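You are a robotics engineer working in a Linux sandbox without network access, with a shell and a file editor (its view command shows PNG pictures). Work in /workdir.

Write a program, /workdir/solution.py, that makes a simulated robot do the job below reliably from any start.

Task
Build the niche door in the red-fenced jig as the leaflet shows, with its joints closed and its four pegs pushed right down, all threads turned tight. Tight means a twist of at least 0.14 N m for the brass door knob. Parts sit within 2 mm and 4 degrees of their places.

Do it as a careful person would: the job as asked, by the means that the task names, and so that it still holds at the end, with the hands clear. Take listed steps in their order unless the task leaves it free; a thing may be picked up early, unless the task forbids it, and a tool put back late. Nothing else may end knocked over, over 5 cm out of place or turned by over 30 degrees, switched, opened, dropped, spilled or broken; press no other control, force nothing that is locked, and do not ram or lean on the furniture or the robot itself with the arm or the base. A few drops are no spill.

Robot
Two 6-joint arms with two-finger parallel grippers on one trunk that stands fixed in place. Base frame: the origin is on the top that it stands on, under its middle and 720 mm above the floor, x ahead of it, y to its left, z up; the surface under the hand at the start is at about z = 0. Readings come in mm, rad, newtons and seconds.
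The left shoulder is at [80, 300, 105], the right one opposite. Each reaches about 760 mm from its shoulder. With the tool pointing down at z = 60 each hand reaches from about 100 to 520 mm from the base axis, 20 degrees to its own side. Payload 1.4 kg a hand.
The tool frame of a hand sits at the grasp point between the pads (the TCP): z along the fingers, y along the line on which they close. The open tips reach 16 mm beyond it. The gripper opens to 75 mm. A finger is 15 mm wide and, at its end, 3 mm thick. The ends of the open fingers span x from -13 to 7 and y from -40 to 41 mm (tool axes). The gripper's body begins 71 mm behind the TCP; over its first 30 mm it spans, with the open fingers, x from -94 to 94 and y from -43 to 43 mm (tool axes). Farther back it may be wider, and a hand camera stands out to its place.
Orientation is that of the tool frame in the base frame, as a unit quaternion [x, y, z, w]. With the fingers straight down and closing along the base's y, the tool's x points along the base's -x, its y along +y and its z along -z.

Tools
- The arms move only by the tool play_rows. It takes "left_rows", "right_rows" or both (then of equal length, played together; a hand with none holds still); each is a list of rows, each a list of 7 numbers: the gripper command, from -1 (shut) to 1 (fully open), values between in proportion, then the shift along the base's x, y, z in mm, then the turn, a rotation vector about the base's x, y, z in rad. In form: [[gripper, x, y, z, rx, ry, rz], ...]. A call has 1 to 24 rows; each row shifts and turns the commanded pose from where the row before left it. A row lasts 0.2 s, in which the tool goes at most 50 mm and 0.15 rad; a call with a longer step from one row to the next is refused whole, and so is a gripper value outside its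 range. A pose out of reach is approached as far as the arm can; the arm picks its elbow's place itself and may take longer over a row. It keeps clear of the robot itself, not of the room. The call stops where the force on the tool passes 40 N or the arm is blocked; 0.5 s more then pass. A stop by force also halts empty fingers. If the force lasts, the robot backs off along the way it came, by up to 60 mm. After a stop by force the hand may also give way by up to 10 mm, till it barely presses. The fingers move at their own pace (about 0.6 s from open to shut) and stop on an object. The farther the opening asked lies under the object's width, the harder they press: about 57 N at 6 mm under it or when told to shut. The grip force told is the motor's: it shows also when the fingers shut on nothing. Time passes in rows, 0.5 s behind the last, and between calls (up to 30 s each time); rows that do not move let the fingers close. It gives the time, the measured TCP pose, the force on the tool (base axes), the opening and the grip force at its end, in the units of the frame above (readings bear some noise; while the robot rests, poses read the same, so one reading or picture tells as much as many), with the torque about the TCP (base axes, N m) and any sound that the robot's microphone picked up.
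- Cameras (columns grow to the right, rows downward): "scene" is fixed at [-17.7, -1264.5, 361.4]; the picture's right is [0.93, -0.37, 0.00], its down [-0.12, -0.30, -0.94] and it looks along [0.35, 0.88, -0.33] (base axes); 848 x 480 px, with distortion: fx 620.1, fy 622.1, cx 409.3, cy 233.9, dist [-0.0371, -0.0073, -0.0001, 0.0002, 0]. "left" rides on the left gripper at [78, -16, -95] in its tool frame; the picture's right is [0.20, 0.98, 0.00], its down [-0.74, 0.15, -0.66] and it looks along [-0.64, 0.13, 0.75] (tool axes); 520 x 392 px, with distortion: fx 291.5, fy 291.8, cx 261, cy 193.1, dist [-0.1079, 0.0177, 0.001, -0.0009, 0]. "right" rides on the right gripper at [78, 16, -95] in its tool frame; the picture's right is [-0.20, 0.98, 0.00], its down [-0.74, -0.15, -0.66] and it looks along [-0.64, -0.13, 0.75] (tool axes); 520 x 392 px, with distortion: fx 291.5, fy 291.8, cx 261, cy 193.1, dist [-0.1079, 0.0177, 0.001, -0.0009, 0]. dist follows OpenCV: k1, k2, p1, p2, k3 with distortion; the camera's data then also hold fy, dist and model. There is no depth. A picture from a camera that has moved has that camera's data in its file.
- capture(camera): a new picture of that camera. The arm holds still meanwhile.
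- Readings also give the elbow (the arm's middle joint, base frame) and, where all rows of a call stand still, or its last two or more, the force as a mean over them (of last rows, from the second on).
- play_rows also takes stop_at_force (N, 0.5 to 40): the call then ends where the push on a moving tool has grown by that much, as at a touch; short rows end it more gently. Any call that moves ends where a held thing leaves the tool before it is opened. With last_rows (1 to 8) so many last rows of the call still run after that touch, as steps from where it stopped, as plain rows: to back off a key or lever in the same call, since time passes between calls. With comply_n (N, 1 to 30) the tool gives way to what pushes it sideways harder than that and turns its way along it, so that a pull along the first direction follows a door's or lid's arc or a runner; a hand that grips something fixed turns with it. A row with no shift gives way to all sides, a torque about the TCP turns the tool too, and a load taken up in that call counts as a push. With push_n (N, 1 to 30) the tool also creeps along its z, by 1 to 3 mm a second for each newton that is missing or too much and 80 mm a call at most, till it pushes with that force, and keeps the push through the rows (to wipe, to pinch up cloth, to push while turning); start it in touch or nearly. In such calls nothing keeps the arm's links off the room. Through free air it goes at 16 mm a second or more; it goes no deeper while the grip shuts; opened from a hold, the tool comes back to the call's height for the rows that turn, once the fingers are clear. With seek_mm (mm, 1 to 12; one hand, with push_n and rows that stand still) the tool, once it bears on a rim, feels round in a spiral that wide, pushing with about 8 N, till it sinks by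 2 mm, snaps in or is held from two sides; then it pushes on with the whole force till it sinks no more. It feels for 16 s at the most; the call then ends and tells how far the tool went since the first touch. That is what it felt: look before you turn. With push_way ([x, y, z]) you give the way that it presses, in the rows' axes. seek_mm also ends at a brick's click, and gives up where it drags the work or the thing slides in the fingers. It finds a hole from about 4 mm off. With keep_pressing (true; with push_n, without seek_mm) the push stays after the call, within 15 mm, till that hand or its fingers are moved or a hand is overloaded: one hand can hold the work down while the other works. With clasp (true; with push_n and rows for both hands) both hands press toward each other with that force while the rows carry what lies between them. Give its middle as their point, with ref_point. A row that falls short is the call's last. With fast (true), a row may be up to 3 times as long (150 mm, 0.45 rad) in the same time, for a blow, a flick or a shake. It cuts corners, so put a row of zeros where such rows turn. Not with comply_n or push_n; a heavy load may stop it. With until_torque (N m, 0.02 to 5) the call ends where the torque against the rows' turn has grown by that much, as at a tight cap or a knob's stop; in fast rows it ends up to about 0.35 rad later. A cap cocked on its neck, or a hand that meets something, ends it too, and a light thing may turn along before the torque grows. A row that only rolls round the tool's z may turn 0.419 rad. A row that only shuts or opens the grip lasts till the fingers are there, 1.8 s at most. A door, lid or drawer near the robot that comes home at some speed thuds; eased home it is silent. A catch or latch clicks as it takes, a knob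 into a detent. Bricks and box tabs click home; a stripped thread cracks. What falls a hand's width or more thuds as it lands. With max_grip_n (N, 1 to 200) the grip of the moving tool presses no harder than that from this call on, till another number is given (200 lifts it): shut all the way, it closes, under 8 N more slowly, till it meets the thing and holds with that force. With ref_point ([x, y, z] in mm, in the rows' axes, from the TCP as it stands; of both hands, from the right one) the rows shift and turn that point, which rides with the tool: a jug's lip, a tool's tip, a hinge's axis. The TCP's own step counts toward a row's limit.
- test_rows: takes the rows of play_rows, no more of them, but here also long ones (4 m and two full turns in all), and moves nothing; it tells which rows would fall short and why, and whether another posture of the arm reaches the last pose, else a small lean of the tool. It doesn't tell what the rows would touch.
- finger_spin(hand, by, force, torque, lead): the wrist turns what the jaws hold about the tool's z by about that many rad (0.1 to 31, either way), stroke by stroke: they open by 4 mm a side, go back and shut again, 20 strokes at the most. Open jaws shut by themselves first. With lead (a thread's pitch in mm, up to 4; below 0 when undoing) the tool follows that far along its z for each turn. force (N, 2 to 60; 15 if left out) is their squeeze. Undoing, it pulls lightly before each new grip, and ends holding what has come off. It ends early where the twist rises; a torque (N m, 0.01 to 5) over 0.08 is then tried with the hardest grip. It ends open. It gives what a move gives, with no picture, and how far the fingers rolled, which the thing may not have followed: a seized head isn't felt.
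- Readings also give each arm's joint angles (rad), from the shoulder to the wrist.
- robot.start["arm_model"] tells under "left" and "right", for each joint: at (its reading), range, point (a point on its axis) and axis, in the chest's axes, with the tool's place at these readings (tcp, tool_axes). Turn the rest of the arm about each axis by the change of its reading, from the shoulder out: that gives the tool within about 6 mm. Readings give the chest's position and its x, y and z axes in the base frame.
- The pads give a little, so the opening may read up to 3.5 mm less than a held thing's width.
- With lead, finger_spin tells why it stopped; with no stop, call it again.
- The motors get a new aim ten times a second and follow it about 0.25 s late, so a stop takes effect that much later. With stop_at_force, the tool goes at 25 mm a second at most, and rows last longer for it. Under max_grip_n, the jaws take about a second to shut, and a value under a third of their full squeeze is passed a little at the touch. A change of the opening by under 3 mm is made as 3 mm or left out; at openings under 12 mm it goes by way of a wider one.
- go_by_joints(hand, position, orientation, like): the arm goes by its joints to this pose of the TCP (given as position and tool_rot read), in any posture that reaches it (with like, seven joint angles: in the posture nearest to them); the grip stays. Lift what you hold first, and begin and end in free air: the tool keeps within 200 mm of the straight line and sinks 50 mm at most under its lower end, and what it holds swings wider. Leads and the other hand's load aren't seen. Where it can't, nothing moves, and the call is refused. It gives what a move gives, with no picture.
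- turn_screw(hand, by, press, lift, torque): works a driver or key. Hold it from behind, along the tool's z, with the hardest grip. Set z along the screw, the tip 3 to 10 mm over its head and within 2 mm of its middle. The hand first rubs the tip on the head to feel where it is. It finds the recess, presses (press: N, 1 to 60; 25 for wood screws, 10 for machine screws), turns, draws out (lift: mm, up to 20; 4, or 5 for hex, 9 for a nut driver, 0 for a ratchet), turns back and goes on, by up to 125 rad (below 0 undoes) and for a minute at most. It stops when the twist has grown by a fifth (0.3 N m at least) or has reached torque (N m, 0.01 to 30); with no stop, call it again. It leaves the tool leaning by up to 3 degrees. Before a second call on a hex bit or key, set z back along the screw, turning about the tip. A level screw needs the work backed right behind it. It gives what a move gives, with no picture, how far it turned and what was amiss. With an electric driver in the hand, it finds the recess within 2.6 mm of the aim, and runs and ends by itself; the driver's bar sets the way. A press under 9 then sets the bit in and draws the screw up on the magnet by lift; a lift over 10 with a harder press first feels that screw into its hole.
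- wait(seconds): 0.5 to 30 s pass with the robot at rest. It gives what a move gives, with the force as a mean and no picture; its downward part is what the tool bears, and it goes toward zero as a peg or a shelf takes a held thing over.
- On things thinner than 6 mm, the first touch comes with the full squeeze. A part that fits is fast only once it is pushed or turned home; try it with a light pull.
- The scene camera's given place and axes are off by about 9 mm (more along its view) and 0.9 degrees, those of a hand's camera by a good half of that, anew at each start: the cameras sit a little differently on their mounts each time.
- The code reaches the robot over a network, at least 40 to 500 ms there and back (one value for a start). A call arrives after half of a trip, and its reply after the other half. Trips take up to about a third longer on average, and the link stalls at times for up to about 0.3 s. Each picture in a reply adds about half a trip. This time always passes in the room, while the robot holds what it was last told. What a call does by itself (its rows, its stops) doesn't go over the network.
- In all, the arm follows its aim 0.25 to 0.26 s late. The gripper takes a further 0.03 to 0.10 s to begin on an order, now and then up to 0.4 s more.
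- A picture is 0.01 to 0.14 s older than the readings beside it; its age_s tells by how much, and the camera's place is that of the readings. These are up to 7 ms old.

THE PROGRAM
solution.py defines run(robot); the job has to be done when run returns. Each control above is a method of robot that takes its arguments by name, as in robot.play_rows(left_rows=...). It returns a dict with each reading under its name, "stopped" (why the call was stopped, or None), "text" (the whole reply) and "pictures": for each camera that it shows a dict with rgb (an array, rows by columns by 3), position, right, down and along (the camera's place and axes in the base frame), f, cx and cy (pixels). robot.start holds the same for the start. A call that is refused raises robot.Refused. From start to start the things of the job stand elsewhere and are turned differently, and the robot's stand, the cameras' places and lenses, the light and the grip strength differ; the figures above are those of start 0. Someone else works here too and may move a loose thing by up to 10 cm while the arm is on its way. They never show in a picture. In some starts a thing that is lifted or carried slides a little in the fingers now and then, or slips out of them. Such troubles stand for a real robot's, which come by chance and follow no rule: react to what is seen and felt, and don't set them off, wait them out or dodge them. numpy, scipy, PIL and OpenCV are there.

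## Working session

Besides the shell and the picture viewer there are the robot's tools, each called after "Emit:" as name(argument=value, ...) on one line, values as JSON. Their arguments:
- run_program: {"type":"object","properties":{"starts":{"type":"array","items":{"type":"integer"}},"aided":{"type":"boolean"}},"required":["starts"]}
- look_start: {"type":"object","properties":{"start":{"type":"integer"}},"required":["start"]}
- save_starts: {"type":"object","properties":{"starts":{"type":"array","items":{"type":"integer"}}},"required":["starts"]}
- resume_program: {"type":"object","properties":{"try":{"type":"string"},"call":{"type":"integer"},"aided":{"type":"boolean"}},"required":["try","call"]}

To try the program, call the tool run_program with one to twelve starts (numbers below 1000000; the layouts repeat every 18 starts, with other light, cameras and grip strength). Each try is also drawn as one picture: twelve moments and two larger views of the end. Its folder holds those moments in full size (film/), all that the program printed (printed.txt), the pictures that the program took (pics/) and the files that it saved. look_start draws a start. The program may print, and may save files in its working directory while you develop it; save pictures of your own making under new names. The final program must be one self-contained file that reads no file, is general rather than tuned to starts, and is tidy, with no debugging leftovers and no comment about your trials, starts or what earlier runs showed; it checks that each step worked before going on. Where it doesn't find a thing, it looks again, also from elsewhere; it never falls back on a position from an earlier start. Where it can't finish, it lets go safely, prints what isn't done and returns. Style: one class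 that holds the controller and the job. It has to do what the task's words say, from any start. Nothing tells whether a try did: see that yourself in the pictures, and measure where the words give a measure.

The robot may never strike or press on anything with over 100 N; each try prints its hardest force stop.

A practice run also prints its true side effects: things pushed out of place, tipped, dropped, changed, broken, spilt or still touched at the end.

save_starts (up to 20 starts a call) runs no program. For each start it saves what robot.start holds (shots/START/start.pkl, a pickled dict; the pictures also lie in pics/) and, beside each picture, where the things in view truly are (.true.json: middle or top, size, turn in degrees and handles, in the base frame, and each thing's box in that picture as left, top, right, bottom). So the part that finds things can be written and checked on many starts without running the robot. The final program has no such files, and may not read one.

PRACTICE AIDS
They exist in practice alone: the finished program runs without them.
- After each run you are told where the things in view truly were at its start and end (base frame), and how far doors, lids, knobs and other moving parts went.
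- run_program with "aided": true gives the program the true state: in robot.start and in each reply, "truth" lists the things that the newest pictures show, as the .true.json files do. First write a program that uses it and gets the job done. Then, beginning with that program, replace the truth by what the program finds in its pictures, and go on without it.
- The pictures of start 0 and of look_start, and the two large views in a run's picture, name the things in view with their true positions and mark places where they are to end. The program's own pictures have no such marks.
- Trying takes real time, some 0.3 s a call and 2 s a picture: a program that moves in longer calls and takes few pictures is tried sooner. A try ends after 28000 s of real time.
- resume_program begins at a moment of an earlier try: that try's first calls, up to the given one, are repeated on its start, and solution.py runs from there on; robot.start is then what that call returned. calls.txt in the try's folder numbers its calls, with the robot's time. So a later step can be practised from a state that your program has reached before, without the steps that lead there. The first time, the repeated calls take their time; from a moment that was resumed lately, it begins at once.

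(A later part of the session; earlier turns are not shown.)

```bash
cd /workdir/dev; cat p1_geometry.py p2_shapes.py
```

```text
"""Builds the niche door in its jig, guided by the two hand cameras.

Lengths are in mm and poses are 4x4 matrices in the base frame. One Kalman filter holds the arms' errors,
the cameras' mounts and the pose of every part; each picture refines it by fitting the edges of solid models.
"""
from functools import cache
from types import SimpleNamespace as Record

import cv2
import numpy as np
from scipy.spatial import ConvexHull
from scipy.spatial.transform import Rotation

HANDS = ("left", "right")
UP = np.array([0.0, 0.0, 1.0])


# ---------------------------------------------------------------- poses

def unit(v):
    return v / (np.linalg.norm(v, axis=-1, keepdims=True) + 1e-12)


def size(v):
    return np.linalg.norm(v, axis=-1)


def pose(position=(0, 0, 0), turn=(0, 0, 0)):
    """Poses from positions and rotation vectors."""
    position, turn = np.broadcast_arrays(np.asarray(position, float), np.asarray(turn, float))
    out = np.zeros(position.shape[:-1] + (4, 4))
    out[..., :3, :3] = Rotation.from_rotvec(turn.reshape(-1, 3).copy()).as_matrix().reshape(out[..., :3, :3].shape)
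    out[..., :3, 3] = position
    out[..., 3, 3] = 1
    return out


def frame(position, axes):
    return pose(position, Rotation.from_matrix(np.transpose(axes)).as_rotvec())


def flat(x=0.0, y=0.0, z=0.0, yaw=0.0):
    """Level poses; yaw in degrees."""
    x, y, z, yaw = np.broadcast_arrays(x, y, z, yaw)
    return pose(np.stack([x, y, z], -1), np.radians(yaw)[..., None] * UP)


def about(axis, degrees):
    return pose(turn=np.radians(np.asarray(degrees, float))[..., None] * np.eye(3)[axis])


def pointing(x, y, z, yaw=0.0, pitch=0.0, roll=0.0):
    """Tool poses: fingers down, the camera facing along yaw, the tips swung forward by pitch."""
    return flat(x, y, z, yaw) @ about(0, roll) @ about(1, 180.0 - np.asarray(pitch))


def inv(T):
    return np.linalg.inv(T)


def carry(T, points):
    return np.asarray(points, float) @ np.swapaxes(T[..., :3, :3], -1, -2) + T[..., None, :3, 3]


def spot(T, point):
    return T[..., :3, :3] @ np.asarray(point, float) + T[..., :3, 3]


def moved(T, step):
    """T shifted by step[:3] and turned about its own origin by step[3:], in base axes."""
    step = np.asarray(step, float)
    out = pose(turn=step[..., 3:] if step.shape[-1] == 6 else np.zeros_like(step)) @ T
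    out[..., :3, 3] = T[..., :3, 3] + step[..., :3]
    return out


def between(A, B):
    """The step that moves A to B."""
    turn = B[..., :3, :3] @ np.swapaxes(A[..., :3, :3], -1, -2)
    turn = Rotation.from_matrix(turn.reshape(-1, 3, 3)).as_rotvec().reshape(turn.shape[:-1])
    return np.concatenate([B[..., :3, 3] - A[..., :3, 3], turn], -1)


def heading(T):
    return np.degrees(np.arctan2(T[..., 1, 0], T[..., 0, 0]))


def wrap(degrees):
    return (degrees + 180) % 360 - 180


def spread(shift, turn):
    """Six standard deviations from mm and degrees."""
    return np.r_[np.broadcast_to(shift, 3), np.radians(np.broadcast_to(turn, 3))]


def combinations(*values):
    return [v.ravel() for v in np.meshgrid(*values, indexing="ij")]


# ---------------------------------------------------------------- arms

JOINTS = [0, 1, 3, 4, 5, 6]
# An arm's errors: joint offsets, joint flex per N m, base shift and tilt, and the slack of the present posture.
ERROR_MEAN = np.r_[np.zeros(6), 0, 1e-3, 7e-4, 0.0115, 0.005, 0, np.zeros(12)]
SLACK = spread(0.5, 0.14)
STIFFNESS = np.array([80e3, 80e3, 80e3, 11e3, 11e3, 10e3])
ERROR_SPREAD = np.r_[np.radians([0.7, 0.9, 0.9, 2.2, 1.2, 2.2]), 0, 3e-4, 5e-4, 2e-3, 2e-3, 0,
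                     spread((9, 4, 3), 0.7), SLACK]


def arm_geometry(model, chest):
    points = carry(chest, np.array(model["point"])[JOINTS])
    axes = unit(np.array(model["axis"])[JOINTS]) @ chest[:3, :3].T
    tool = chest @ frame(model["tcp"], model["tool_axes"])
    wrist = points[5] + axes[5] * ((points[4] - points[5]) @ axes[5])
    arm = Record(at=np.array(model["at"])[JOINTS], limits=np.array(model["range"])[JOINTS], points=points, axes=axes,
                 tool=tool, wrist=spot(inv(tool), wrist), shoulder=size((points[1] - points[0])[:2]),
                 links=size(np.diff([*points[1:4], wrist], axis=0)), base=points[0] * [1, 1, 0],
                 masses=[(1, points[1:3].mean(0), 1.4), (2, points[2:4].mean(0), 1.0), (3, points[3:5].mean(0), 0.45),
                         (4, points[5], 0.4), (5, spot(tool, (-44, 0, -90)), 0.7)])
    arm.zero = link_angles(arm, tool)
    arm.signs = np.sign(link_angles(arm, forward(arm, arm.at + 0.05)[-1]) - arm.zero)
    arm.limits[2, 0] = arm.at[2] - arm.zero[2] + 0.3
    return arm


def forward(arm, q):
    """How each of the six links has moved at joint angles q, followed by the tool's pose."""
    chain, T = [], np.eye(4)
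    for i in range(6):
        turn = pose(turn=(q[..., i, None] - arm.at[i]) * arm.axes[i])
        turn[..., :3, 3] = arm.points[i] - turn[..., :3, :3] @ arm.points[i]
        T = T @ turn
        chain.append(T)
    return chain + [T @ arm.tool]


def link_angles(arm, T):
    """Closed-form posture for tool poses, elbow up; the elbow is straight where they are out of reach."""
    wrist = spot(T, arm.wrist) - arm.base - arm.points[1, 2] * UP
    out = unit(wrist * [1, 1, 0])
    side, z = np.cross(UP, out), T[..., :3, 2]
    lean = np.arctan2((z * out).sum(-1), -z[..., 2])
    r = size(wrist[..., :2]) - arm.shoulder - arm.links[2] * np.sin(lean)
    h = wrist[..., 2] + arm.links[2] * np.cos(lean)
    a, b = arm.links[:2]
    elbow = np.arccos(np.clip((r * r + h * h - a * a - b * b) / (2 * a * b), -1, 1))
    upper = np.arctan2(r, h) - np.arctan2(b * np.sin(elbow), a + b * np.cos(elbow))
    back = unit(np.cross(side, z))
    roll = np.arctan2((T[..., :3, 1] * back).sum(-1), (T[..., :3, 0] * back).sum(-1))
    return np.stack([np.arctan2(out[..., 1], out[..., 0]), upper, elbow, np.pi - lean - upper - elbow,
                     np.arcsin(np.clip((z * side).sum(-1), -1, 1)), roll], -1)


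def inverse(arm, T):
    return arm.at + arm.signs * (link_angles(arm, T) - arm.zero)


def joint_errors(arm, q, error):
    chain, torque = forward(arm, q), np.zeros(np.shape(q))
    for j in range(1, 5):
        for link, centre, mass in arm.masses[j - 1:]:
            lever = (spot(chain[link], centre) - spot(chain[j], arm.points[j])) / 1000
            torque[..., j] += (np.cross(lever, -9.81 * mass * UP) * (chain[j][..., :3, :3] @ arm.axes[j])).sum(-1)
    return error[..., :6] + error[..., 6:12] * torque


def base_error(arm, error):
    return pose(arm.points[0] + error[..., 12:15], error[..., 15:18]) @ pose(-arm.points[0])


def true_tool(arm, error):
    """Where the tool really is at the arm's present readings."""
    bent = forward(arm, arm.q + joint_errors(arm, arm.q, error))[-1]
    T = moved(arm.read, between(forward(arm, arm.q)[-1], bent))
    return moved(base_error(arm, error) @ T, error[..., 18:])


def posture(arm, T):
    """The joint readings at which the tool really is at T."""
    q = inverse(arm, inv(base_error(arm, arm.error)) @ moved(T, -arm.error[18:]))
    return q - joint_errors(arm, q, arm.error)


def strain(arm, q, force):
    """How far the soft joints must be commanded beyond q for the fingertips to press with a force."""
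    tips = spot(forward(arm, q[:, None] + 1e-5 * np.eye(7, 6))[-1], (0, 0, 9))
    return (tips[:, :6] - tips[:, 6:]) / 1e-5 @ force / STIFFNESS


def leeway(arm, T):
    """How far, in rad, the joints stay from their limits with the tool at T."""
    q = inverse(arm, inv(base_error(arm, arm.error)) @ T) - arm.error[:6]
    return np.minimum(q - arm.limits[:, 0], arm.limits[:, 1] - q).min(-1)


# ---------------------------------------------------------------- solid models

TABLE, PLATE, FENCE, PINE, OAK, WALNUT, BRASS, HOLE, STEEL, PAPER, GROOVE = range(11)
COLOURS = np.array([(105, 126, 147), (82, 85, 88), (175, 65, 50), (230, 200, 145), (205, 155, 92), (125, 75, 50),
                    (125, 92, 25), (70, 52, 30), (170, 170, 170), (240, 238, 230), (120, 88, 50)], float)
PLATE_TOP, RACK_TOP, RACK_DEPTH = 12.0, 17.7, 11.7


def box(x, y, z):
    return np.stack(combinations(x, y, z), 1).astype(float)


def lathe(profile, x=0.0, y=0.0, sides=16):
    angles = np.arange(sides) * 2 * np.pi / sides
    return np.array([(x + r * np.cos(a), y + r * np.sin(a), z) for r, z in profile for a in angles])


def holes(x, y, z, radius=5.1):
    return [(lathe([(radius, z - 0.5), (radius, z + 0.02)], side * x, y, 12), HOLE) for side in (-1, 1)]


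def make_shape(solids, gap=3.0):
    """A model from convex solids (corners, material), with sample points along all of their edges."""
    pieces, samples = [], []
    for corners, material in solids:
        hull = ConvexHull(corners)
        faces = hull.equations
        distinct = [i for i in range(len(faces)) if not (faces[:i, :3] @ faces[i, :3] > 1 - 1e-7).any()]
        centre = (corners.min(0) + corners.max(0)) / 2
        pieces.append(Record(corners=corners, faces=faces[distinct], material=material, centre=centre,
                             radius=size(corners - centre).max()))
        for i, neighbours in enumerate(hull.neighbors):
            for k, j in enumerate(neighbours):
                a, b = corners[np.delete(hull.simplices[i], k)]
                if j > i and faces[i, :3] @ faces[j, :3] < 1 - 1e-7 and size(b - a) > 0.8:
                    count = max(1, int(size(b - a) / gap))
                    samples += [(a + (b - a) * t, unit(b - a), faces[i, :3], faces[j, :3])
                                for t in (np.arange(count) + 0.5) / count]
    samples = np.array(samples)
    buried = [(samples[:, 0] @ piece.faces[:, :3].T + piece.faces[:, 3]).max(1) < -0.01 for piece in pieces]
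    points, tangents, face_a, face_b = np.swapaxes(samples[~np.any(buried, axis=0)], 0, 1)
    return Record(solids=pieces, points=points, tangents=tangents, face_a=face_a, face_b=face_b)


def jig_shape():
    outline = [(126.1, 23.7), (141.9, 23.7), (141.9, -157.4), (131.1, -157.4), (126.1, -142.4)]
    fences = [np.array([(side * x, y, z) for x, y in outline for z in (PLATE_TOP, 18.6)]) for side in (-1, 1)]
    fences.append(box((-141.9, 141.9), (22.75, 44), (PLATE_TOP, 18.6)))
    plates = [box((-144.5, 144.5), (-286.4, 51.7), (0, PLATE_TOP)), box((82, 118), (87.3, 278.8), (0, RACK_TOP))]
    return make_shape([(c, PLATE) for c in plates] + [(c, FENCE) for c in fences], 4.0)


def stile_shape(studded):
    solids = [(box((-125, 125), (-22.5, 22.5), (0, 19)), PINE)] + holes(103, 6.5, 19)
    if studded:
        solids += [(box(side * np.array([87.7, 119.3]), (22, 22.52), (5.7, 13.3)), GROOVE) for side in (-1, 1)]
        return make_shape(solids + [(lathe([(3, 19), (3, 30)], sides=10), STEEL)])
    return make_shape(solids + [(box((-119.3, 119.3), (22, 22.52), (5.7, 13.3)), GROOVE)])


def rail_shape():
    return make_shape([(box((-75.2, 75.2), (-22.5, 22.5), (0, 19)), PINE),
                       (box((-107, 107), (-16.6, 14.6), (6, 13)), PINE),
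                       (box((-75.1, 75.1), (22, 22.52), (5.7, 13.3)), GROOVE)] + holes(91.3, -1, 13, 5.25))


def slat_shape():
    body = np.vstack([box((-79.7, 79.7), (-27.5, 21.4), (0, 15)), box((-79.7, 79.7), (-26.6, 21.4), (16,))])
    beads = [(box((-79, 79), (y - 0.55, y + 0.55), (15.5, 16.02)), WALNUT) for y in (8.95, 15.15)]
    return make_shape([(body, OAK), (box((-85.5, 85.5), (-21.5, 27.5), (6, 13)), OAK),
                       (box((-79.6, 79.6), (-27.52, -27), (0, 13.3)), GROOVE)] + beads)


def leaflet_shape():
    """The leaning board, in slices so that it also serves as an obstacle; its foot runs along y."""
    slices = [box((0, 3), (-210, 210), (low, low + 26)) for low in np.arange(10) * 26]
    return make_shape([(corners + corners[:, 2:] * [0.578, 0, 0] + 5.1 * UP, PAPER) for corners in slices], 8.0)


SHAPES = {
    "jig": jig_shape(), "grooved stile": stile_shape(False), "studded stile": stile_shape(True),
    "rail": rail_shape(), "slat": slat_shape(), "leaflet": leaflet_shape(),
    "peg": make_shape([(lathe([(3.7, 0), (5, 1.3), (5, 34.7), (3.7, 36)]), WALNUT)], 2.0),
    "knob": make_shape([(lathe([(10, 0), (10, 1.2), (6, 5)], sides=24), BRASS), (lathe([(6, 4), (6, 10)]), BRASS),
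                        (lathe([(6, 9), (15, 17.7), (15, 24), (12, 26.3), (7, 27.6), (2, 28)], sides=24), BRASS)], 2.0),
}

# Cross-sections of a finger: (x, z) of its back and of its front edge, and its thickness.
FINGER_SECTIONS = [((-8.5, 12), (6.5, 16), 2), ((-18, 0), (7, 0), 4.5), ((-29, -15), (7.4, -15), 6.9),
                   ((-56, -52), (8, -52), 22), ((-61, -68), (7, -68), 23.5)]


def finger_sections(opening):
    return [[np.array([(x, side * (opening / 2 + y), z) for x, z in (back, front) for y in (0, thick)])
             for back, front, thick in FINGER_SECTIONS] for side in (-1, 1)]


def finger_outline(opening):
    """The open fingers' silhouette as the hand camera sees it, dark against the background."""
    lines = [((6.4, 1.68, 15.8), (7.4, 6.61, -15.4), 14, 1), ((7.4, 6.61, -15.4), (8.3, 20.15, -49.9), 20, 1),
             ((-7.75, -0.31, 11.8), (-44.1, 0.56, -36.3), 24, -1), ((6.4, 1.68, 15.8), (2.15, 0, 14.7), 1, -1)]
    rows = []
    for side in (-1, 1):
        for a, b, count, sign in lines:
            a, b = (np.array([a, b]) + [0, opening / 2, 0]) * [1, side, 1]
            rows += [(a + (b - a) * t, unit(b - a), np.full(3, -50.0 * side * sign))
                     for t in (np.arange(count) + 1) / (count + 1)]
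    points, tangents, contrast = np.swapaxes(rows, 0, 1)
    return Record(solids=[], points=points, tangents=tangents, contrast=contrast)


def hand_points(opening):
    """Points on the fingers, the gripper's body and its camera, in the tool frame."""
    sections = [s for finger in finger_sections(opening) for s in finger]
    return np.vstack(sections + [box((-94, -44, 6, 50, 94), (-43, 0, 43), (-71, -115))])


def nominal_mount(hand):
    side = 1 if hand == "left" else -1
    return frame((77.6, -16.3 * side, -94.3), [(0.2027 * side, 0.9792, 0), (-0.7375, 0.153 * side, -0.6576),
                                               (-0.6435, 0.133 * side, 0.7534)])
```

```bash
cd /workdir/dev; cat p3_vision.py p4_class.py
```

```text
# ---------------------------------------------------------------- edge fitting

def pixels(lens, xy):
    """Pixel positions of normalised image points."""
    x, y = xy[..., 0], xy[..., 1]
    k1, k2, p1, p2 = lens["dist"][:4]
    r = x * x + y * y
    gain = 1 + r * (k1 + r * k2)
    return np.stack([lens["f"] * (x * gain + 2 * p1 * x * y + p2 * (r + 2 * x * x)) + lens["cx"],
                     lens["fy"] * (y * gain + p1 * (r + 2 * y * y) + 2 * p2 * x * y) + lens["cy"]], -1)


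def sample(image, uv, outside=0):
    uv = uv.astype(np.float32)
    return cv2.remap(image, uv[..., 0], uv[..., 1], cv2.INTER_LINEAR, borderValue=outside)


def unmasked(lens, mount, opening):
    """1 where a hand camera looks past its own gripper."""
    mask = np.zeros(lens["rgb"].shape[:2], np.uint8)
    hulls = [box((-61, 8), np.array([-1, 1]) * max(31 + opening / 2, 51), (-100, -62))]
    hulls += [np.vstack(pair) for finger in finger_sections(opening) for pair in zip(finger, finger[1:])]
    for corners in hulls:
        seen = carry(inv(mount), corners)
        xy = seen[:, :2] / seen[:, 2:]
        xy = xy[ConvexHull(xy).vertices]
        xy = np.vstack([np.linspace(a, b, 6) for a, b in zip(xy, np.roll(xy, -1, 0))])
        cv2.fillPoly(mask, [np.round(pixels(lens, np.clip(xy, -1.2, 1.2))).astype(np.int32)], 1)
    return 1 - cv2.dilate(mask, cv2.getStructuringElement(cv2.MORPH_ELLIPSE, (5, 5))).astype(np.float32)


def cast(origin, rays, scene):
    """Distance and expected colour of what each ray hits in a scene of (shape, pose) on the table."""
    distance = np.where(rays[:, 2] < -1e-3, -origin[2] / np.minimum(rays[:, 2], -1e-3), 1e6)
    material, facing_up = np.full(len(rays), TABLE), np.ones(len(rays))
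    for shape, T in scene:
        start, local = (origin - T[:3, 3]) @ T[:3, :3], rays @ T[:3, :3]
        for solid in shape.solids:
            away = solid.centre - start
            along = local @ away
            near = np.flatnonzero((away @ away - along ** 2 < solid.radius ** 2) & (along - solid.radius < distance))
            if not len(near):
                continue
            slope = local[near] @ solid.faces[:, :3].T + 1e-12
            crossing = -(solid.faces[:, :3] @ start + solid.faces[:, 3]) / slope
            entries = np.where(slope < 0, crossing, -1e9)
            entry = entries.max(1)
            hit = (entry < np.where(slope > 0, crossing, 1e9).min(1)) & (entry > 0) & (entry < distance[near])
            distance[near[hit]], material[near[hit]] = entry[hit], solid.material
            facing_up[near[hit]] = solid.faces[entries.argmax(1)[hit], :3] @ T[2, :3]
    return distance, COLOURS[material] * (0.62 + 0.38 * np.clip(facing_up, 0, 1))[:, None]


def image_edges(camera, points, tangents):
    """Depth, normalised image point and image normal of edge points."""
    seen, along = (points - camera[:3, 3]) @ camera[:3, :3], tangents @ camera[:3, :3]
    depth = np.maximum(seen[:, 2:], 1.0)
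    xy = seen[:, :2] / depth
    return depth, xy, unit((along[:, :2] - xy * along[:, 2:])[:, ::-1] * [-1, 1])


def visible_edges(view, camera, shape, T, scene):
    """Indices of a shape's edge points that should show, and the step in colour expected across each."""
    if not shape.solids:
        return np.arange(len(shape.points)), shape.contrast
    origin, points = camera[:3, 3], carry(T, shape.points)
    toward = (origin - points) @ T[:3, :3]
    a, b = (shape.face_a * toward).sum(1), (shape.face_b * toward).sum(1)
    sharp = (a * b < 0) | ((a > 0) & (b > 0) & ((shape.face_a * shape.face_b).sum(1) < 0.55))
    depth, xy, normals = image_edges(camera, points, shape.tangents @ T[:3, :3].T)
    free = sample(view.free, pixels(view.lens, np.clip(xy, -2, 2))[None])[0] > 0.99
    shown = np.flatnonzero(sharp & free & (depth[:, 0] > 30) & (size(xy) < 1.35))
    beside = xy[shown] + np.array([-1.6, -0.15, 0.15, 1.6])[:, None, None] * normals[shown] / view.lens["f"]
    beside = beside.reshape(-1, 2)
    distance, colour = cast(origin, unit(np.c_[beside, np.ones(len(beside))]) @ camera[:3, :3].T, scene)
    distance, colour = distance.reshape(4, -1), colour.reshape(4, -1, 3)
    step = colour[2] - colour[1]
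    keep = ((np.abs(distance[1:3].min(0) - size(points[shown] - origin)) < 2) & (size(step) > 15)
            & ((unit(colour[3] - colour[0]) * unit(step)).sum(1) > 0.9))
    # Where both sides show their different hues, their real brightness counts, shadows and all.
    if len(shown):
        seen = sample(view.image, pixels(view.lens, xy[shown] + np.array([-4, 4])[:, None, None] * normals[shown] / view.lens["f"]))
        hues = unit(colour[1:3])
        lit = ((unit(seen) * hues).sum(2).min(0) > 0.988) & (hues.prod(0).sum(1) < 0.975)
        step[lit] = (seen[1] - seen[0])[lit]
    # An outline that is darker than its background is told from its shadow by hue more than by brightness.
    inward = np.where(distance[1] > distance[2], 1.0, -1.0)[:, None]
    background = unit(np.where(inward > 0, colour[1], colour[2]))
    step -= 0.6 * inward * background * np.minimum((inward * step * background).sum(1, keepdims=True), 0)
    return shown[keep], step[keep]


def match_edges(view, xy, normals, contrast, reach):
    """Searches each normal for the expected step in colour; gives the points found and their weights."""
    steps = np.arange(-np.ceil(reach.max()) - 3, np.ceil(reach.max()) + 3.1, 0.5)
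    uv = pixels(view.lens, xy[:, None] + steps[:, None] * normals[:, None] / view.lens["f"])
    profile = np.einsum("nsc,nc->ns", sample(view.image, uv), unit(contrast))
    slope = (profile[:, 4:] + profile[:, 3:-1] - profile[:, 1:-3] - profile[:, :-4]) / 2
    free = sample(view.free, uv) > 0.99
    steps, share = steps[2:-2], slope / size(contrast)[:, None]
    peak = free[:, 4:] & free[:, :-4] & (slope > 4) & (share > 0.12)
    peak[:, 1:-1] &= (slope[:, 1:-1] >= slope[:, 2:]) & (slope[:, 1:-1] > slope[:, :-2])
    peak[:, [0, -1]] = False
    score = peak * np.minimum(share, 0.7) * np.exp(-0.5 * (1.5 * steps / reach[:, None]) ** 2)
    rows, best = np.arange(len(xy)), np.clip(score.argmax(1), 1, len(steps) - 2)
    a, b, c = (slope[rows, best + k] for k in (-1, 0, 1))
    found = score[rows, best] > 1e-3
    offset = found * (steps[best] + 0.25 * (a - c) / np.minimum(a - 2 * b + c, -1e-6))
    return xy + normals * offset[:, None] / view.lens["f"], found * np.clip(b / 40, 0, 1)


def linearise(view, poses, owner, points, tangents):
    """Image points and normals of edge points, and how they move, in pixels, with the camera and the bodies."""
    camera, turns = poses[0], poses[owner, :3, :3]
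    levers = np.einsum("nij,nj->ni", turns, points)
    points = levers + poses[owner, :3, 3]
    depth, xy, normals = image_edges(camera, points, np.einsum("nij,nj->ni", turns, tangents))
    slope = (np.c_[normals, -(normals * xy).sum(1)] * view.lens["f"] / depth) @ camera[:3, :3].T
    jacobian = np.zeros((len(points), len(poses), 6))
    jacobian[:, 0] = -np.c_[slope, np.cross(points - camera[:3, 3], slope)]
    jacobian[np.arange(len(points)), owner] = np.c_[slope, np.cross(levers, slope)]
    return xy, normals, jacobian.reshape(len(points), -1)


def fit_edges(view, poses, shapes, scenery, prior, start):
    """Fits the camera (poses[0]) and the shapes (the other poses) to a picture, under a Gaussian prior."""
    step, eye, widest = start, np.eye(len(prior)), np.inf
    for limit in (30, 22, 15, 10, 6, 4, 2.5, 2):
        if limit > 1.6 * widest + 2.5:
            continue
        now = moved(poses, step.reshape(-1, 6))
        scene = list(zip(shapes, now[1:])) + scenery
        shown = [visible_edges(view, now[0], shape, T, scene) for shape, T in zip(shapes, now[1:])]
        shown, contrast = zip(*shown)
        owner = np.concatenate([np.full(len(index), k + 1) for k, index in enumerate(shown)])
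        if len(owner) < 8:
            return None
        points = np.vstack([shape.points[index] for shape, index in zip(shapes, shown)])
        tangents = np.vstack([shape.tangents[index] for shape, index in zip(shapes, shown)])
        xy, normals, jacobian = linearise(view, now, owner, points, tangents)
        doubt = 3 * np.sqrt(((jacobian @ prior) * jacobian).sum(1))
        widest, reach = doubt.max(), np.clip(doubt, 2, limit)
        targets, weights = match_edges(view, xy, normals, np.vstack(contrast), reach)
        scale = np.maximum(0.4, reach / 5)
        for _ in range(3):
            xy, normals, jacobian = linearise(view, moved(poses, step.reshape(-1, 6)), owner, points, tangents)
            miss = ((xy - targets) * normals).sum(1) * view.lens["f"]
            trust = weights / (scale ** 2 + miss ** 2) / 4
            information = jacobian.T @ (jacobian * trust[:, None])
            pull = np.linalg.solve(eye + information @ prior, information @ step - jacobian.T @ (trust * miss))
            step = prior @ pull
    miss /= np.maximum(1, 0.6 * size(jacobian[:, :3]))
    good, axis = (weights > 0) & (np.abs(miss) < 1), np.abs(tangents).argmax(1)
    counts, shares = np.bincount(owner, minlength=len(poses))[1:], np.zeros(len(shapes))
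    for k in np.flatnonzero(counts):
        own = owner == k + 1
        crosswise = own & (axis != np.bincount(axis[own]).argmax())
        shares[k] = min(good[own].mean(), good[crosswise].mean() + 0.15 if crosswise.sum() >= 8 else 1)
    return Record(poses=moved(poses, step.reshape(-1, 6)), pull=pull, counts=counts, shares=shares, xy=xy, good=good,
                  support=(2 * good * np.exp(-1.5 * miss ** 2) - 1).sum() - pull @ step / 2, surprise=pull @ step,
                  gain=np.linalg.solve(eye + information @ prior, information))


# ---------------------------------------------------------------- first guesses

CELL, UNSEEN = 4.0, -99.0
GROUND = np.stack(np.meshgrid(np.arange(20, 780, CELL), np.arange(-1020, 1020, CELL), indexing="ij"), -1)
# Things as seen from above, in layers: a colour, the heights at which it shows, and its outline as boxes.
FOOTPRINTS = {
    "jig": [("wood", (19, 29), [(-125, 125, -22.5, 22.5)]),
            ("red", (18,), [(-142, 142, 23, 44), (-146, -122, -157, 23), (122, 146, -157, 23)])],
    "leaflet": [("white", (5,), [(0, 14, -210, 210)])],
    "studded stile": [("wood", (5, 17), [(-125, 125, -22.5, 22.5)])],
    "rail": [("wood", (7, 14), [(-75, 75, -22.5, 22.5), (-107, 107, -15.5, 15.5)])],
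    "slat": [("wood", (5, 14), [(-83, 83, -27, 27)])],
}
BOARDS = ("studded stile", "rail", "slat")


def balanced(rgb):
    """A hand camera's picture without its colour cast, judged by the grey body of the gripper."""
    grey = rgb[-45:-5, 215:305].mean((0, 1)) + 3
    return (rgb * (grey.mean() / grey) ** 0.65).astype(np.float32)


def colour_masks(image):
    logs = np.log(cv2.GaussianBlur(image, (0, 0), 0.8) + 3)
    warm, red, light = logs[..., 0] - logs[..., 2], logs[..., 0] - logs[..., 1], np.exp(logs.mean(-1))
    return {"red": red > 0.45, "wood": (warm > 0.16) & (red < 0.45),
            "white": (np.abs(warm - 0.03) < 0.19) & (light > 140),
            "walnut": (warm > 0.1) & (red > 0.4 * warm) & (red < 0.45) & (light < 105),
            "brass": (warm > 0.6) & (red < 0.27 * warm)}


def project(lens, camera, points):
    """Pixel positions of points; far outside the picture where the camera cannot see them."""
    seen = (points - camera[:3, 3]) @ camera[:3, :3]
    xy = seen[..., :2] / np.maximum(seen[..., 2:], 1.0)
    return np.where(size(xy)[..., None] < 1.4, pixels(lens, np.clip(xy, -2, 2)), UNSEEN)


def sight_lines(lens, camera, uv):
    matrix = np.array([[lens["f"], 0, lens["cx"]], [0, lens["fy"], lens["cy"]], [0, 0, 1]])
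    xy = cv2.undistortPoints(np.array(uv, float)[:, None], matrix, np.array(lens["dist"], float))[:, 0]
    return unit(np.c_[xy, np.ones(len(xy))]) @ camera[:3, :3].T


@cache
def template(kind, layer, yaw):
    """Weights that reward a layer's colour inside its outline and any other colour just around it."""
    boxes = FOOTPRINTS[kind][layer][2]
    half = int(size(np.abs(boxes).max(0)[[1, 2]]) / CELL) + 5
    cells = np.stack(np.meshgrid(*[np.arange(-half, half + 1) * CELL] * 2, indexing="ij"), -1)
    x, y = np.moveaxis(cells @ flat(yaw=yaw)[:2, :2], -1, 0)
    away = np.min([np.max([x0 - x, x - x1, y0 - y, y - y1], axis=0) for x0, x1, y0, y1 in boxes], axis=0)
    inside, around = away < -1, (away > 1) & (away < 13) & ((kind != "leaflet") | (x < 0) | (np.abs(y) > 210))
    return (inside / inside.sum() - around / around.sum()).astype(np.float32)


def footprint_guesses(view, kind):
    """Poses at which a thing's footprint matches the unexplained colours of a view."""
    plans = []
    for colour, levels, _ in FOOTPRINTS[kind]:
        signs = np.where(view.masks[colour], 1, -1).astype(np.float32) * view.unexplained
        plans.append(np.min([sample(signs, project(view.lens, view.camera, np.insert(GROUND, 2, z, -1)))
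                             for z in levels], axis=0) * (size(GROUND - view.camera[:2, 3]) < 720))
    marked = np.argwhere(plans[-1] > 0.5)
    if len(marked) < 100:
        return
    crop = tuple(slice(max(low - 40, 0), high + 40) for low, high in zip(marked.min(0), marked.max(0)))
    yaws = range(0, 180 if kind in BOARDS else 360, 4)
    scores = np.mean([[cv2.filter2D(plan[crop], -1, template(kind, layer, yaw), borderType=cv2.BORDER_CONSTANT)
                       for yaw in yaws] for layer, plan in enumerate(plans)], axis=0)
    best = scores.max(0)
    for _ in range(4 if kind in BOARDS else 1):
        i, j = np.unravel_index(best.argmax(), best.shape)
        if best[i, j] > (0.35 if kind == "jig" else 0.9):
            T = flat(*GROUND[crop][i, j], 0, yaws[scores[:, i, j].argmax()])
            yield Record(kind=kind, view=view, score=best[i, j], centre=spot(T, 10 * UP),
                         poses=[T, T @ flat(yaw=180)] if kind in BOARDS else [T])
            best[(np.abs((GROUND[crop] - T[:2, 3]) @ T[:2, :2]) < (130, 35)).all(-1)] = 0


def blob_guesses(view, kind, heights):
    """Poses at which a peg or the knob, standing or lying, would explain a blob of its colour."""
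    mask = view.masks["walnut" if kind == "peg" else "wood"] & (view.unexplained > 0.5)
    _, labels, stats, centres = cv2.connectedComponentsWithStats(mask.astype(np.uint8))
    origin = view.camera[:3, 3]
    for label in np.flatnonzero(stats[1:, 4] > 20) + 1:
        blob = labels == label
        along = cv2.PCACompute(np.argwhere(blob)[:, ::-1].astype(float), None)[1][0]
        rays = sight_lines(view.lens, view.camera, centres[label] + np.outer([0, 1], along))
        ray, (dx, dy, _) = rays[0], np.diff(rays / rays[:, 2:], axis=0)[0]
        area = stats[label, 4] * ((origin[2] - 15) / ray[2] / view.lens["f"]) ** 2 * (ray @ view.camera[:3, 2]) ** 3
        fitting = 70 < area < 600 if kind == "peg" else 350 < area < 1300 and view.masks["brass"][blob].mean() > 0.25
        if ray[2] > -0.3 or not fitting:
            continue
        wide, narrow = (cv2.dilate(blob.astype(np.uint8), np.ones((width, width))) for width in (9, 5))
< truncated lines 259-291 >
...s = np.clip(((points[..., :2] - MAP_ORIGIN) / MAP_CELL + 0.5).astype(int), 0, np.array(MAP_SIZE) - 1)
    return heights[cells[..., 0], cells[..., 1]]


def mouth_of(board, place):
    """How far from its place a board first meets what it slides into."""
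    return -200.2 - place[1, 3] if board.kind == "slat" else -32.0


def doubt_of(kind, mm):
    """The spread of a pose on the table that is known to about so many mm."""
    return spread((mm, mm, 0.1), (0.05, 0.05, min(mm, 6) * (2 if kind == "peg" else 0.5)))


def tip_depth(pitch):
    """How far the fingertips lie below the TCP."""
    cos, sin = np.cos(np.radians(pitch)), np.sin(np.radians(pitch))
    return np.maximum(15.8 * cos + 6.4 * sin, 11.8 * cos - 8.5 * sin)


def grip_poses(x, yaw, pitch, height):
    """Tool poses with the pads over x and the fingertips at a height."""
    poses = pointing(x, 0, 0, yaw, pitch) @ pose((0, 0, -9))
    poses[:, 2, 3] = height + tip_depth(pitch)
    return poses


class DoorBuilder:
    """Holds the estimate of the scene, the arms' controller and the steps of the job."""

    def __init__(self, robot):
        self.robot, self.reading = robot, robot.start
        self.random = np.random.default_rng(0)
        self.covariance, self.arms, self.bodies = np.zeros((0, 0)), {}, []
        chest = frame(robot.start["chest position"], robot.start["chest axes"])
        for hand in HANDS:
            arm = self.arms[hand] = arm_geometry(robot.start["arm_model"][hand], chest)
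            arm.error, arm.slot = ERROR_MEAN.copy(), self.allot(ERROR_SPREAD)
            arm.grip, arm.read, arm.aim, arm.anchored = 1.0, arm.tool, None, False
            arm.camera = self.new_body("camera", nominal_mount(hand), spread((5.5, 3, 5), 0.7), hand)
            self.take_reading(hand, robot.start)
        self.jig, self.grooved, self.studded, self.knob, self.leaflet = (
            self.new_body(kind) for kind in ("jig", "grooved stile", "studded stile", "knob", "leaflet"))
        self.rails, self.slats, self.pegs = (
            [self.new_body(kind) for _ in range(count)] for kind, count in (("rail", 2), ("slat", 3), ("peg", 4)))
        self.trial, self.table_span, self.done = self.new_body("trial"), None, []

    # ---- the estimate

    def allot(self, deviations):
        used = len(self.covariance)
        self.covariance = np.pad(self.covariance, (0, len(deviations)))
        self.covariance[used:, used:] = np.diag(deviations ** 2)
        return np.arange(used, len(self.covariance))

    def new_body(self, kind, T=None, deviations=np.zeros(6), holder=None):
        """A body's T is its pose in its holder's tool frame, else in the base frame; None until it is found."""
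        self.bodies.append(Record(kind=kind, shape=SHAPES.get(kind), T=T, holder=holder, slot=self.allot(deviations),
                                  fitted=False))
        return self.bodies[-1]

    def assume(self, body, T, deviations, holder=None):
        body.T, body.holder = T, holder
        self.covariance[body.slot] = self.covariance[:, body.slot] = 0
        self.loosen(body.slot, deviations)

    def loosen(self, slot, deviations):
        self.covariance[slot, slot] += deviations ** 2

    def loosen_together(self, bodies, deviations):
        slots = np.concatenate([body.slot for body in bodies])
        self.covariance[np.ix_(slots, slots)] += np.kron(np.ones((len(bodies),) * 2), np.diag(deviations ** 2))

    def take_reading(self, hand, reading):
        """Moves an arm's estimate to a reading; what was known of its slack fades with the distance."""
        arm = self.arms[hand]
        read = pose(reading[hand + "_position"], Rotation.from_quat(reading[hand + "_tool_rot"]).as_rotvec())
        step, slack = between(arm.read, read), arm.slot[18:]
        kept = np.exp(-(size(step[:3]) + 200 * size(step[3:])) / 60)
        arm.error[18:] *= kept
        self.covariance[slack] *= kept
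        self.covariance[:, slack] *= kept
        self.loosen(slack, SLACK * np.sqrt(1 - kept ** 2))
        arm.read, arm.q = read, np.array(reading[hand + "_joint angles"])[JOINTS]
        arm.opening, arm.force = reading[hand + "_grip_width"], np.array(reading[hand + "_ft_force"])
        arm.torque = np.array(reading[hand + "_torque"])

    def tool(self, hand):
        return true_tool(self.arms[hand], self.arms[hand].error)

    def where(self, body):
        return body.T if body.holder is None else self.tool(body.holder) @ body.T

    def known(self):
        return [body for body in self.bodies if body.T is not None and body.shape and body.shape.solids]

    def held(self, hand):
        return next((body for body in self.known() if body.holder == hand), None)

    def sensitivity(self, body):
        """How a body's pose in the base frame depends on the filter's state."""
        rows = np.zeros((6, len(self.covariance)))
        rows[:, body.slot] = np.eye(6)
        if body.holder:
            arm, tool = self.arms[body.holder], self.tool(body.holder)
            nudged = true_tool(arm, arm.error + 1e-5 * np.eye(len(arm.error))) @ body.T
            rows[:, arm.slot] = between(tool @ body.T, nudged).T / 1e-5
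            rows[:, body.slot] = np.kron(np.eye(2), tool[:3, :3])
        return rows

    def fit(self, view, bodies, starts=1, guess=None):
        """The best fit of these bodies to a view, from one or several starts; the first may be guessed to lie elsewhere."""
        members = [self.arms[view.hand].camera] + bodies
        poses = np.array([self.where(body) for body in members])
        rows = np.vstack([self.sensitivity(body) for body in members])
        prior = rows @ self.covariance @ rows.T + np.diag(np.tile(spread(0.1, 0.04), len(members)) ** 2)
        scenery = [(body.shape, self.where(body)) for body in self.known() if not any(body is b for b in bodies)]
        best = None
        for attempt in range(starts):
            start = np.linalg.cholesky(prior) @ self.random.normal(size=len(prior)) * (attempt > 0)
            if guess is not None:
                seen = np.eye(6, len(prior), 6) - np.eye(6, len(prior))
                seen[:3, 3:6] = np.cross(np.eye(3), poses[1, :3, 3] - poses[0, :3, 3])
                miss = between(poses[1], guess) - seen @ start
                start += prior @ seen.T @ np.linalg.solve(seen @ prior @ seen.T + np.diag(spread(4, 2) ** 2), miss)
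            fit = fit_edges(view, poses, [body.shape for body in bodies], scenery, prior, start)
            if fit:
                fit.rows, fit.bodies = rows, bodies
                best = fit if best is None or fit.support > best.support else best
                if (best.shares >= 0.75)[best.counts > 0].all():
                    break
        return best

    def accept(self, fit):
        link = self.covariance @ fit.rows.T
        change = link @ fit.pull
        self.covariance -= link @ fit.gain @ link.T
        self.covariance = (self.covariance + self.covariance.T) / 2
        for arm in self.arms.values():
            arm.error += change[arm.slot]
        for body in self.bodies:
            if body.T is not None:
                body.T = moved(body.T, change[body.slot])

    def make_view(self, hand, picture, reading):
        free = unmasked(picture, self.arms[hand].camera.T, reading[hand + "_grip_width"])
        image = balanced(picture["rgb"])
        return Record(hand=hand, lens=picture, reading=reading, image=image, masks=colour_masks(image), free=free)

    def calibrate_mount(self, hand, picture):
        """Finds where the camera sits on the hand from the outline of the open fingers."""
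        fingers = self.new_body("fingers", np.eye(4), holder=hand)
        fingers.shape = finger_outline(self.arms[hand].opening)
        view = self.make_view(hand, picture, self.reading)
        view.free[:] = 1
        fit = self.fit(view, [fingers], starts=12)
        if fit and fit.shares[0] > 0.6:
            self.accept(fit)
            return True
        return False

    def study(self, view, starts=1):
        """Refines the estimate with a view; gives the bodies that it confirms."""
        self.take_reading(view.hand, view.reading)
        camera = self.where(self.arms[view.hand].camera)
        scene = [(body.shape, self.where(body)) for body in self.known()]
        bodies = [body for body, (shape, T) in zip(self.known(), scene)
                  if len(visible_edges(view, camera, shape, T, scene)[0]) >= (8 if body.holder else 12)]
        while bodies:
            fit = self.fit(view, bodies, starts)
            if fit is None:
                break
            if fit.shares.min() >= 0.5:
                self.accept(fit)
                return bodies
            bodies = [body for body, share in zip(bodies, fit.shares) if share >= 0.5 or share > fit.shares.min() + 0.2]
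        return []

    def capture(self, hand):
        return self.make_view(hand, self.robot.capture(camera=hand)["pictures"][hand], self.reading)

    def look(self, hand, part=None, starts=1):
        """Takes a picture and learns from it; tells whether it confirms the part."""
        return any(part is None or body is part for body in self.study(self.capture(hand), starts))

    # ---- room to move

    def heights(self, without=None, margin=4.0):
        """A map of how high things stand on the table, widened by a margin."""
        heights = np.zeros(MAP_SIZE, np.float32)
        solids = [carry(body.T, solid.corners) for body in self.known() if body is not without and not body.holder
                  for solid in body.shape.solids]
        solids += [lathe([(radius, top)], *arm.base[:2]) for arm in self.arms.values()
                   for radius, top in ((75, 8), (50, 130))]
        for corners in sorted(solids, key=lambda c: c[:, 2].max()):
            cells = np.round((corners[:, :2] - MAP_ORIGIN) / MAP_CELL).astype(np.int32)[:, ::-1]
            cv2.fillConvexPoly(heights, cv2.convexHull(cells.copy()), float(corners[:, 2].max()))
        width = 2 * int(margin / MAP_CELL) + 1
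        return cv2.dilate(heights, cv2.getStructuringElement(cv2.MORPH_ELLIPSE, (width, width)))

    def clearance(self, hand, tools, opening, heights, load=None):
        """How far the hand, its wrist and what it carries stay above everything, at these tool poses."""
        arm, points = self.arms[hand], hand_points(opening)
        if load:
            points = np.vstack([points, carry(load.T, load.shape.points[::5])])
        wrist, z = spot(tools, arm.wrist), tools[..., :3, 2]
        side = np.cross(UP, unit((wrist - arm.base) * [1, 1, 0]))
        motor = [wrist + 115 * unit(np.cross(z, side)) + 30 * (z + k * side) for k in (-1, 1)]
        points = np.concatenate([carry(tools, points), np.stack(motor, -2)], -2)
        return (points[..., 2] - height_at(heights, points)).min(-1)

    # ---- motion

    def note(self, reply):
        self.reading = {**self.reading, **reply}
        for hand in HANDS:
            self.take_reading(hand, self.reading)
        return reply["stopped"]

    def play(self, hand, steps, **options):
        """Plays steps of the commanded pose."""
        rows = [[self.arms[hand].grip, *map(float, step)] for step in steps]
        for first in range(0, len(rows), 24):
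            stopped = self.note(self.robot.play_rows(**{hand + "_rows": rows[first:first + 24]}, **options))
            if stopped or self.dropped(hand):
                self.arms[hand].aim = None
                raise RuntimeError(f"the {hand} arm was stopped: {stopped or 'it lost its load'}")

    def dropped(self, hand):
        load = self.held(hand)
        return load is not None and self.arms[hand].opening < WIDTHS[load.kind] - 6

    def press(self, hand, *path, force=np.zeros(3), stride=6.0):
        """Follows a path in touch with things, pressing with a force where they hold the tool to the path."""
        arm = self.arms[hand]
        aims = posture(arm, np.array([self.tool(hand), *path]))
        aims[1:] += strain(arm, aims[1:], force)
        aims[0] = aims[0] if arm.aim is None else arm.aim
        aims = np.clip(aims, *arm.limits.T)
        reads = forward(arm, aims)[-1]
        steps = between(reads[:-1], reads[1:])
        parts = np.maximum(size(steps[:, :3]) / stride, size(steps[:, 3:]) / 0.12).astype(int) + 1
        arm.aim = aims[-1]
        self.play(hand, np.repeat(steps / parts[:, None], parts, axis=0))

    def glide(self, hand, *path, stride=20.0):
        """Moves through free air."""
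        self.press(hand, *path, stride=stride)
        self.arms[hand].aim = None

    def settle(self, hand, target, within=1.0):
        """Goes to a pose close by and takes out what the soft joints leave over; False if something is in the way."""
        free = self.arms[hand].force
        for attempt in range(4):
            miss = between(self.tool(hand), target)
            if size(miss[:3]) < within and size(miss[3:]) < np.radians(0.4 * within):
                break
            self.glide(hand, moved(target, -0.25 * miss * (attempt > 0)), stride=8.0)
            if self.arms[hand].force[2] - free[2] > 4.5 and self.tool(hand)[2, 3] > target[2, 3] + 2:
                return False
        return True

    def travel(self, hand, target):
        """Goes up as far as needed, across by the joints, and down to the target."""
        arm, load, start = self.arms[hand], self.held(hand), self.tool(hand)
        heights, opening = np.maximum(self.heights(margin=10), 30), 37.5 * (arm.grip + 1)
        opening = arm.opening if load else max(opening, arm.opening)
        for level in np.arange(min(start[2, 3], target[2, 3]), 260, 8):
            ends = np.array([moved(T, max(level - T[2, 3], 0) * UP) for T in (start, target)])
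            first, last = inverse(arm, ends)
            count = int(max(np.abs(last - first) / [0.06, 0.06, 0.09, 0.1, 0.1, 0.1])) + 2
            path = forward(arm, np.linspace(first, last, count))[-1]
            path[:, 2, 3] = np.linspace(*ends[:, 2, 3], count)
            path[[0, -1]] = ends
            dense = np.concatenate([moved(path[:-1], t * between(path[:-1], path[1:])) for t in (0, 0.33, 0.67, 1)])
            if self.clearance(hand, dense, opening, heights, load).min() > 12:
                self.glide(hand, *path, target, stride=28.0 if load else 40.0)
                return
        raise RuntimeError(f"the {hand} arm has no free way")

    def set_opening(self, hand, opening, **options):
        self.arms[hand].grip = float(np.clip(opening / 37.5 - 1, -1, 1))
        self.play(hand, np.zeros((1, 6)), **options)

    def park(self, hand):
        arm, yaw = self.arms[hand], 80.0 if hand == "left" else -80.0
        target = flat(*arm.base, yaw) @ pointing(210, 0, 130, 0, 5)
        if size(between(self.tool(hand), target)[:3]) > 30:
            self.travel(hand, target)

    def take_turn(self, hand):
        """Gets the other arm out of this one's way."""
        self.park(HANDS[1 - HANDS.index(hand)])
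```

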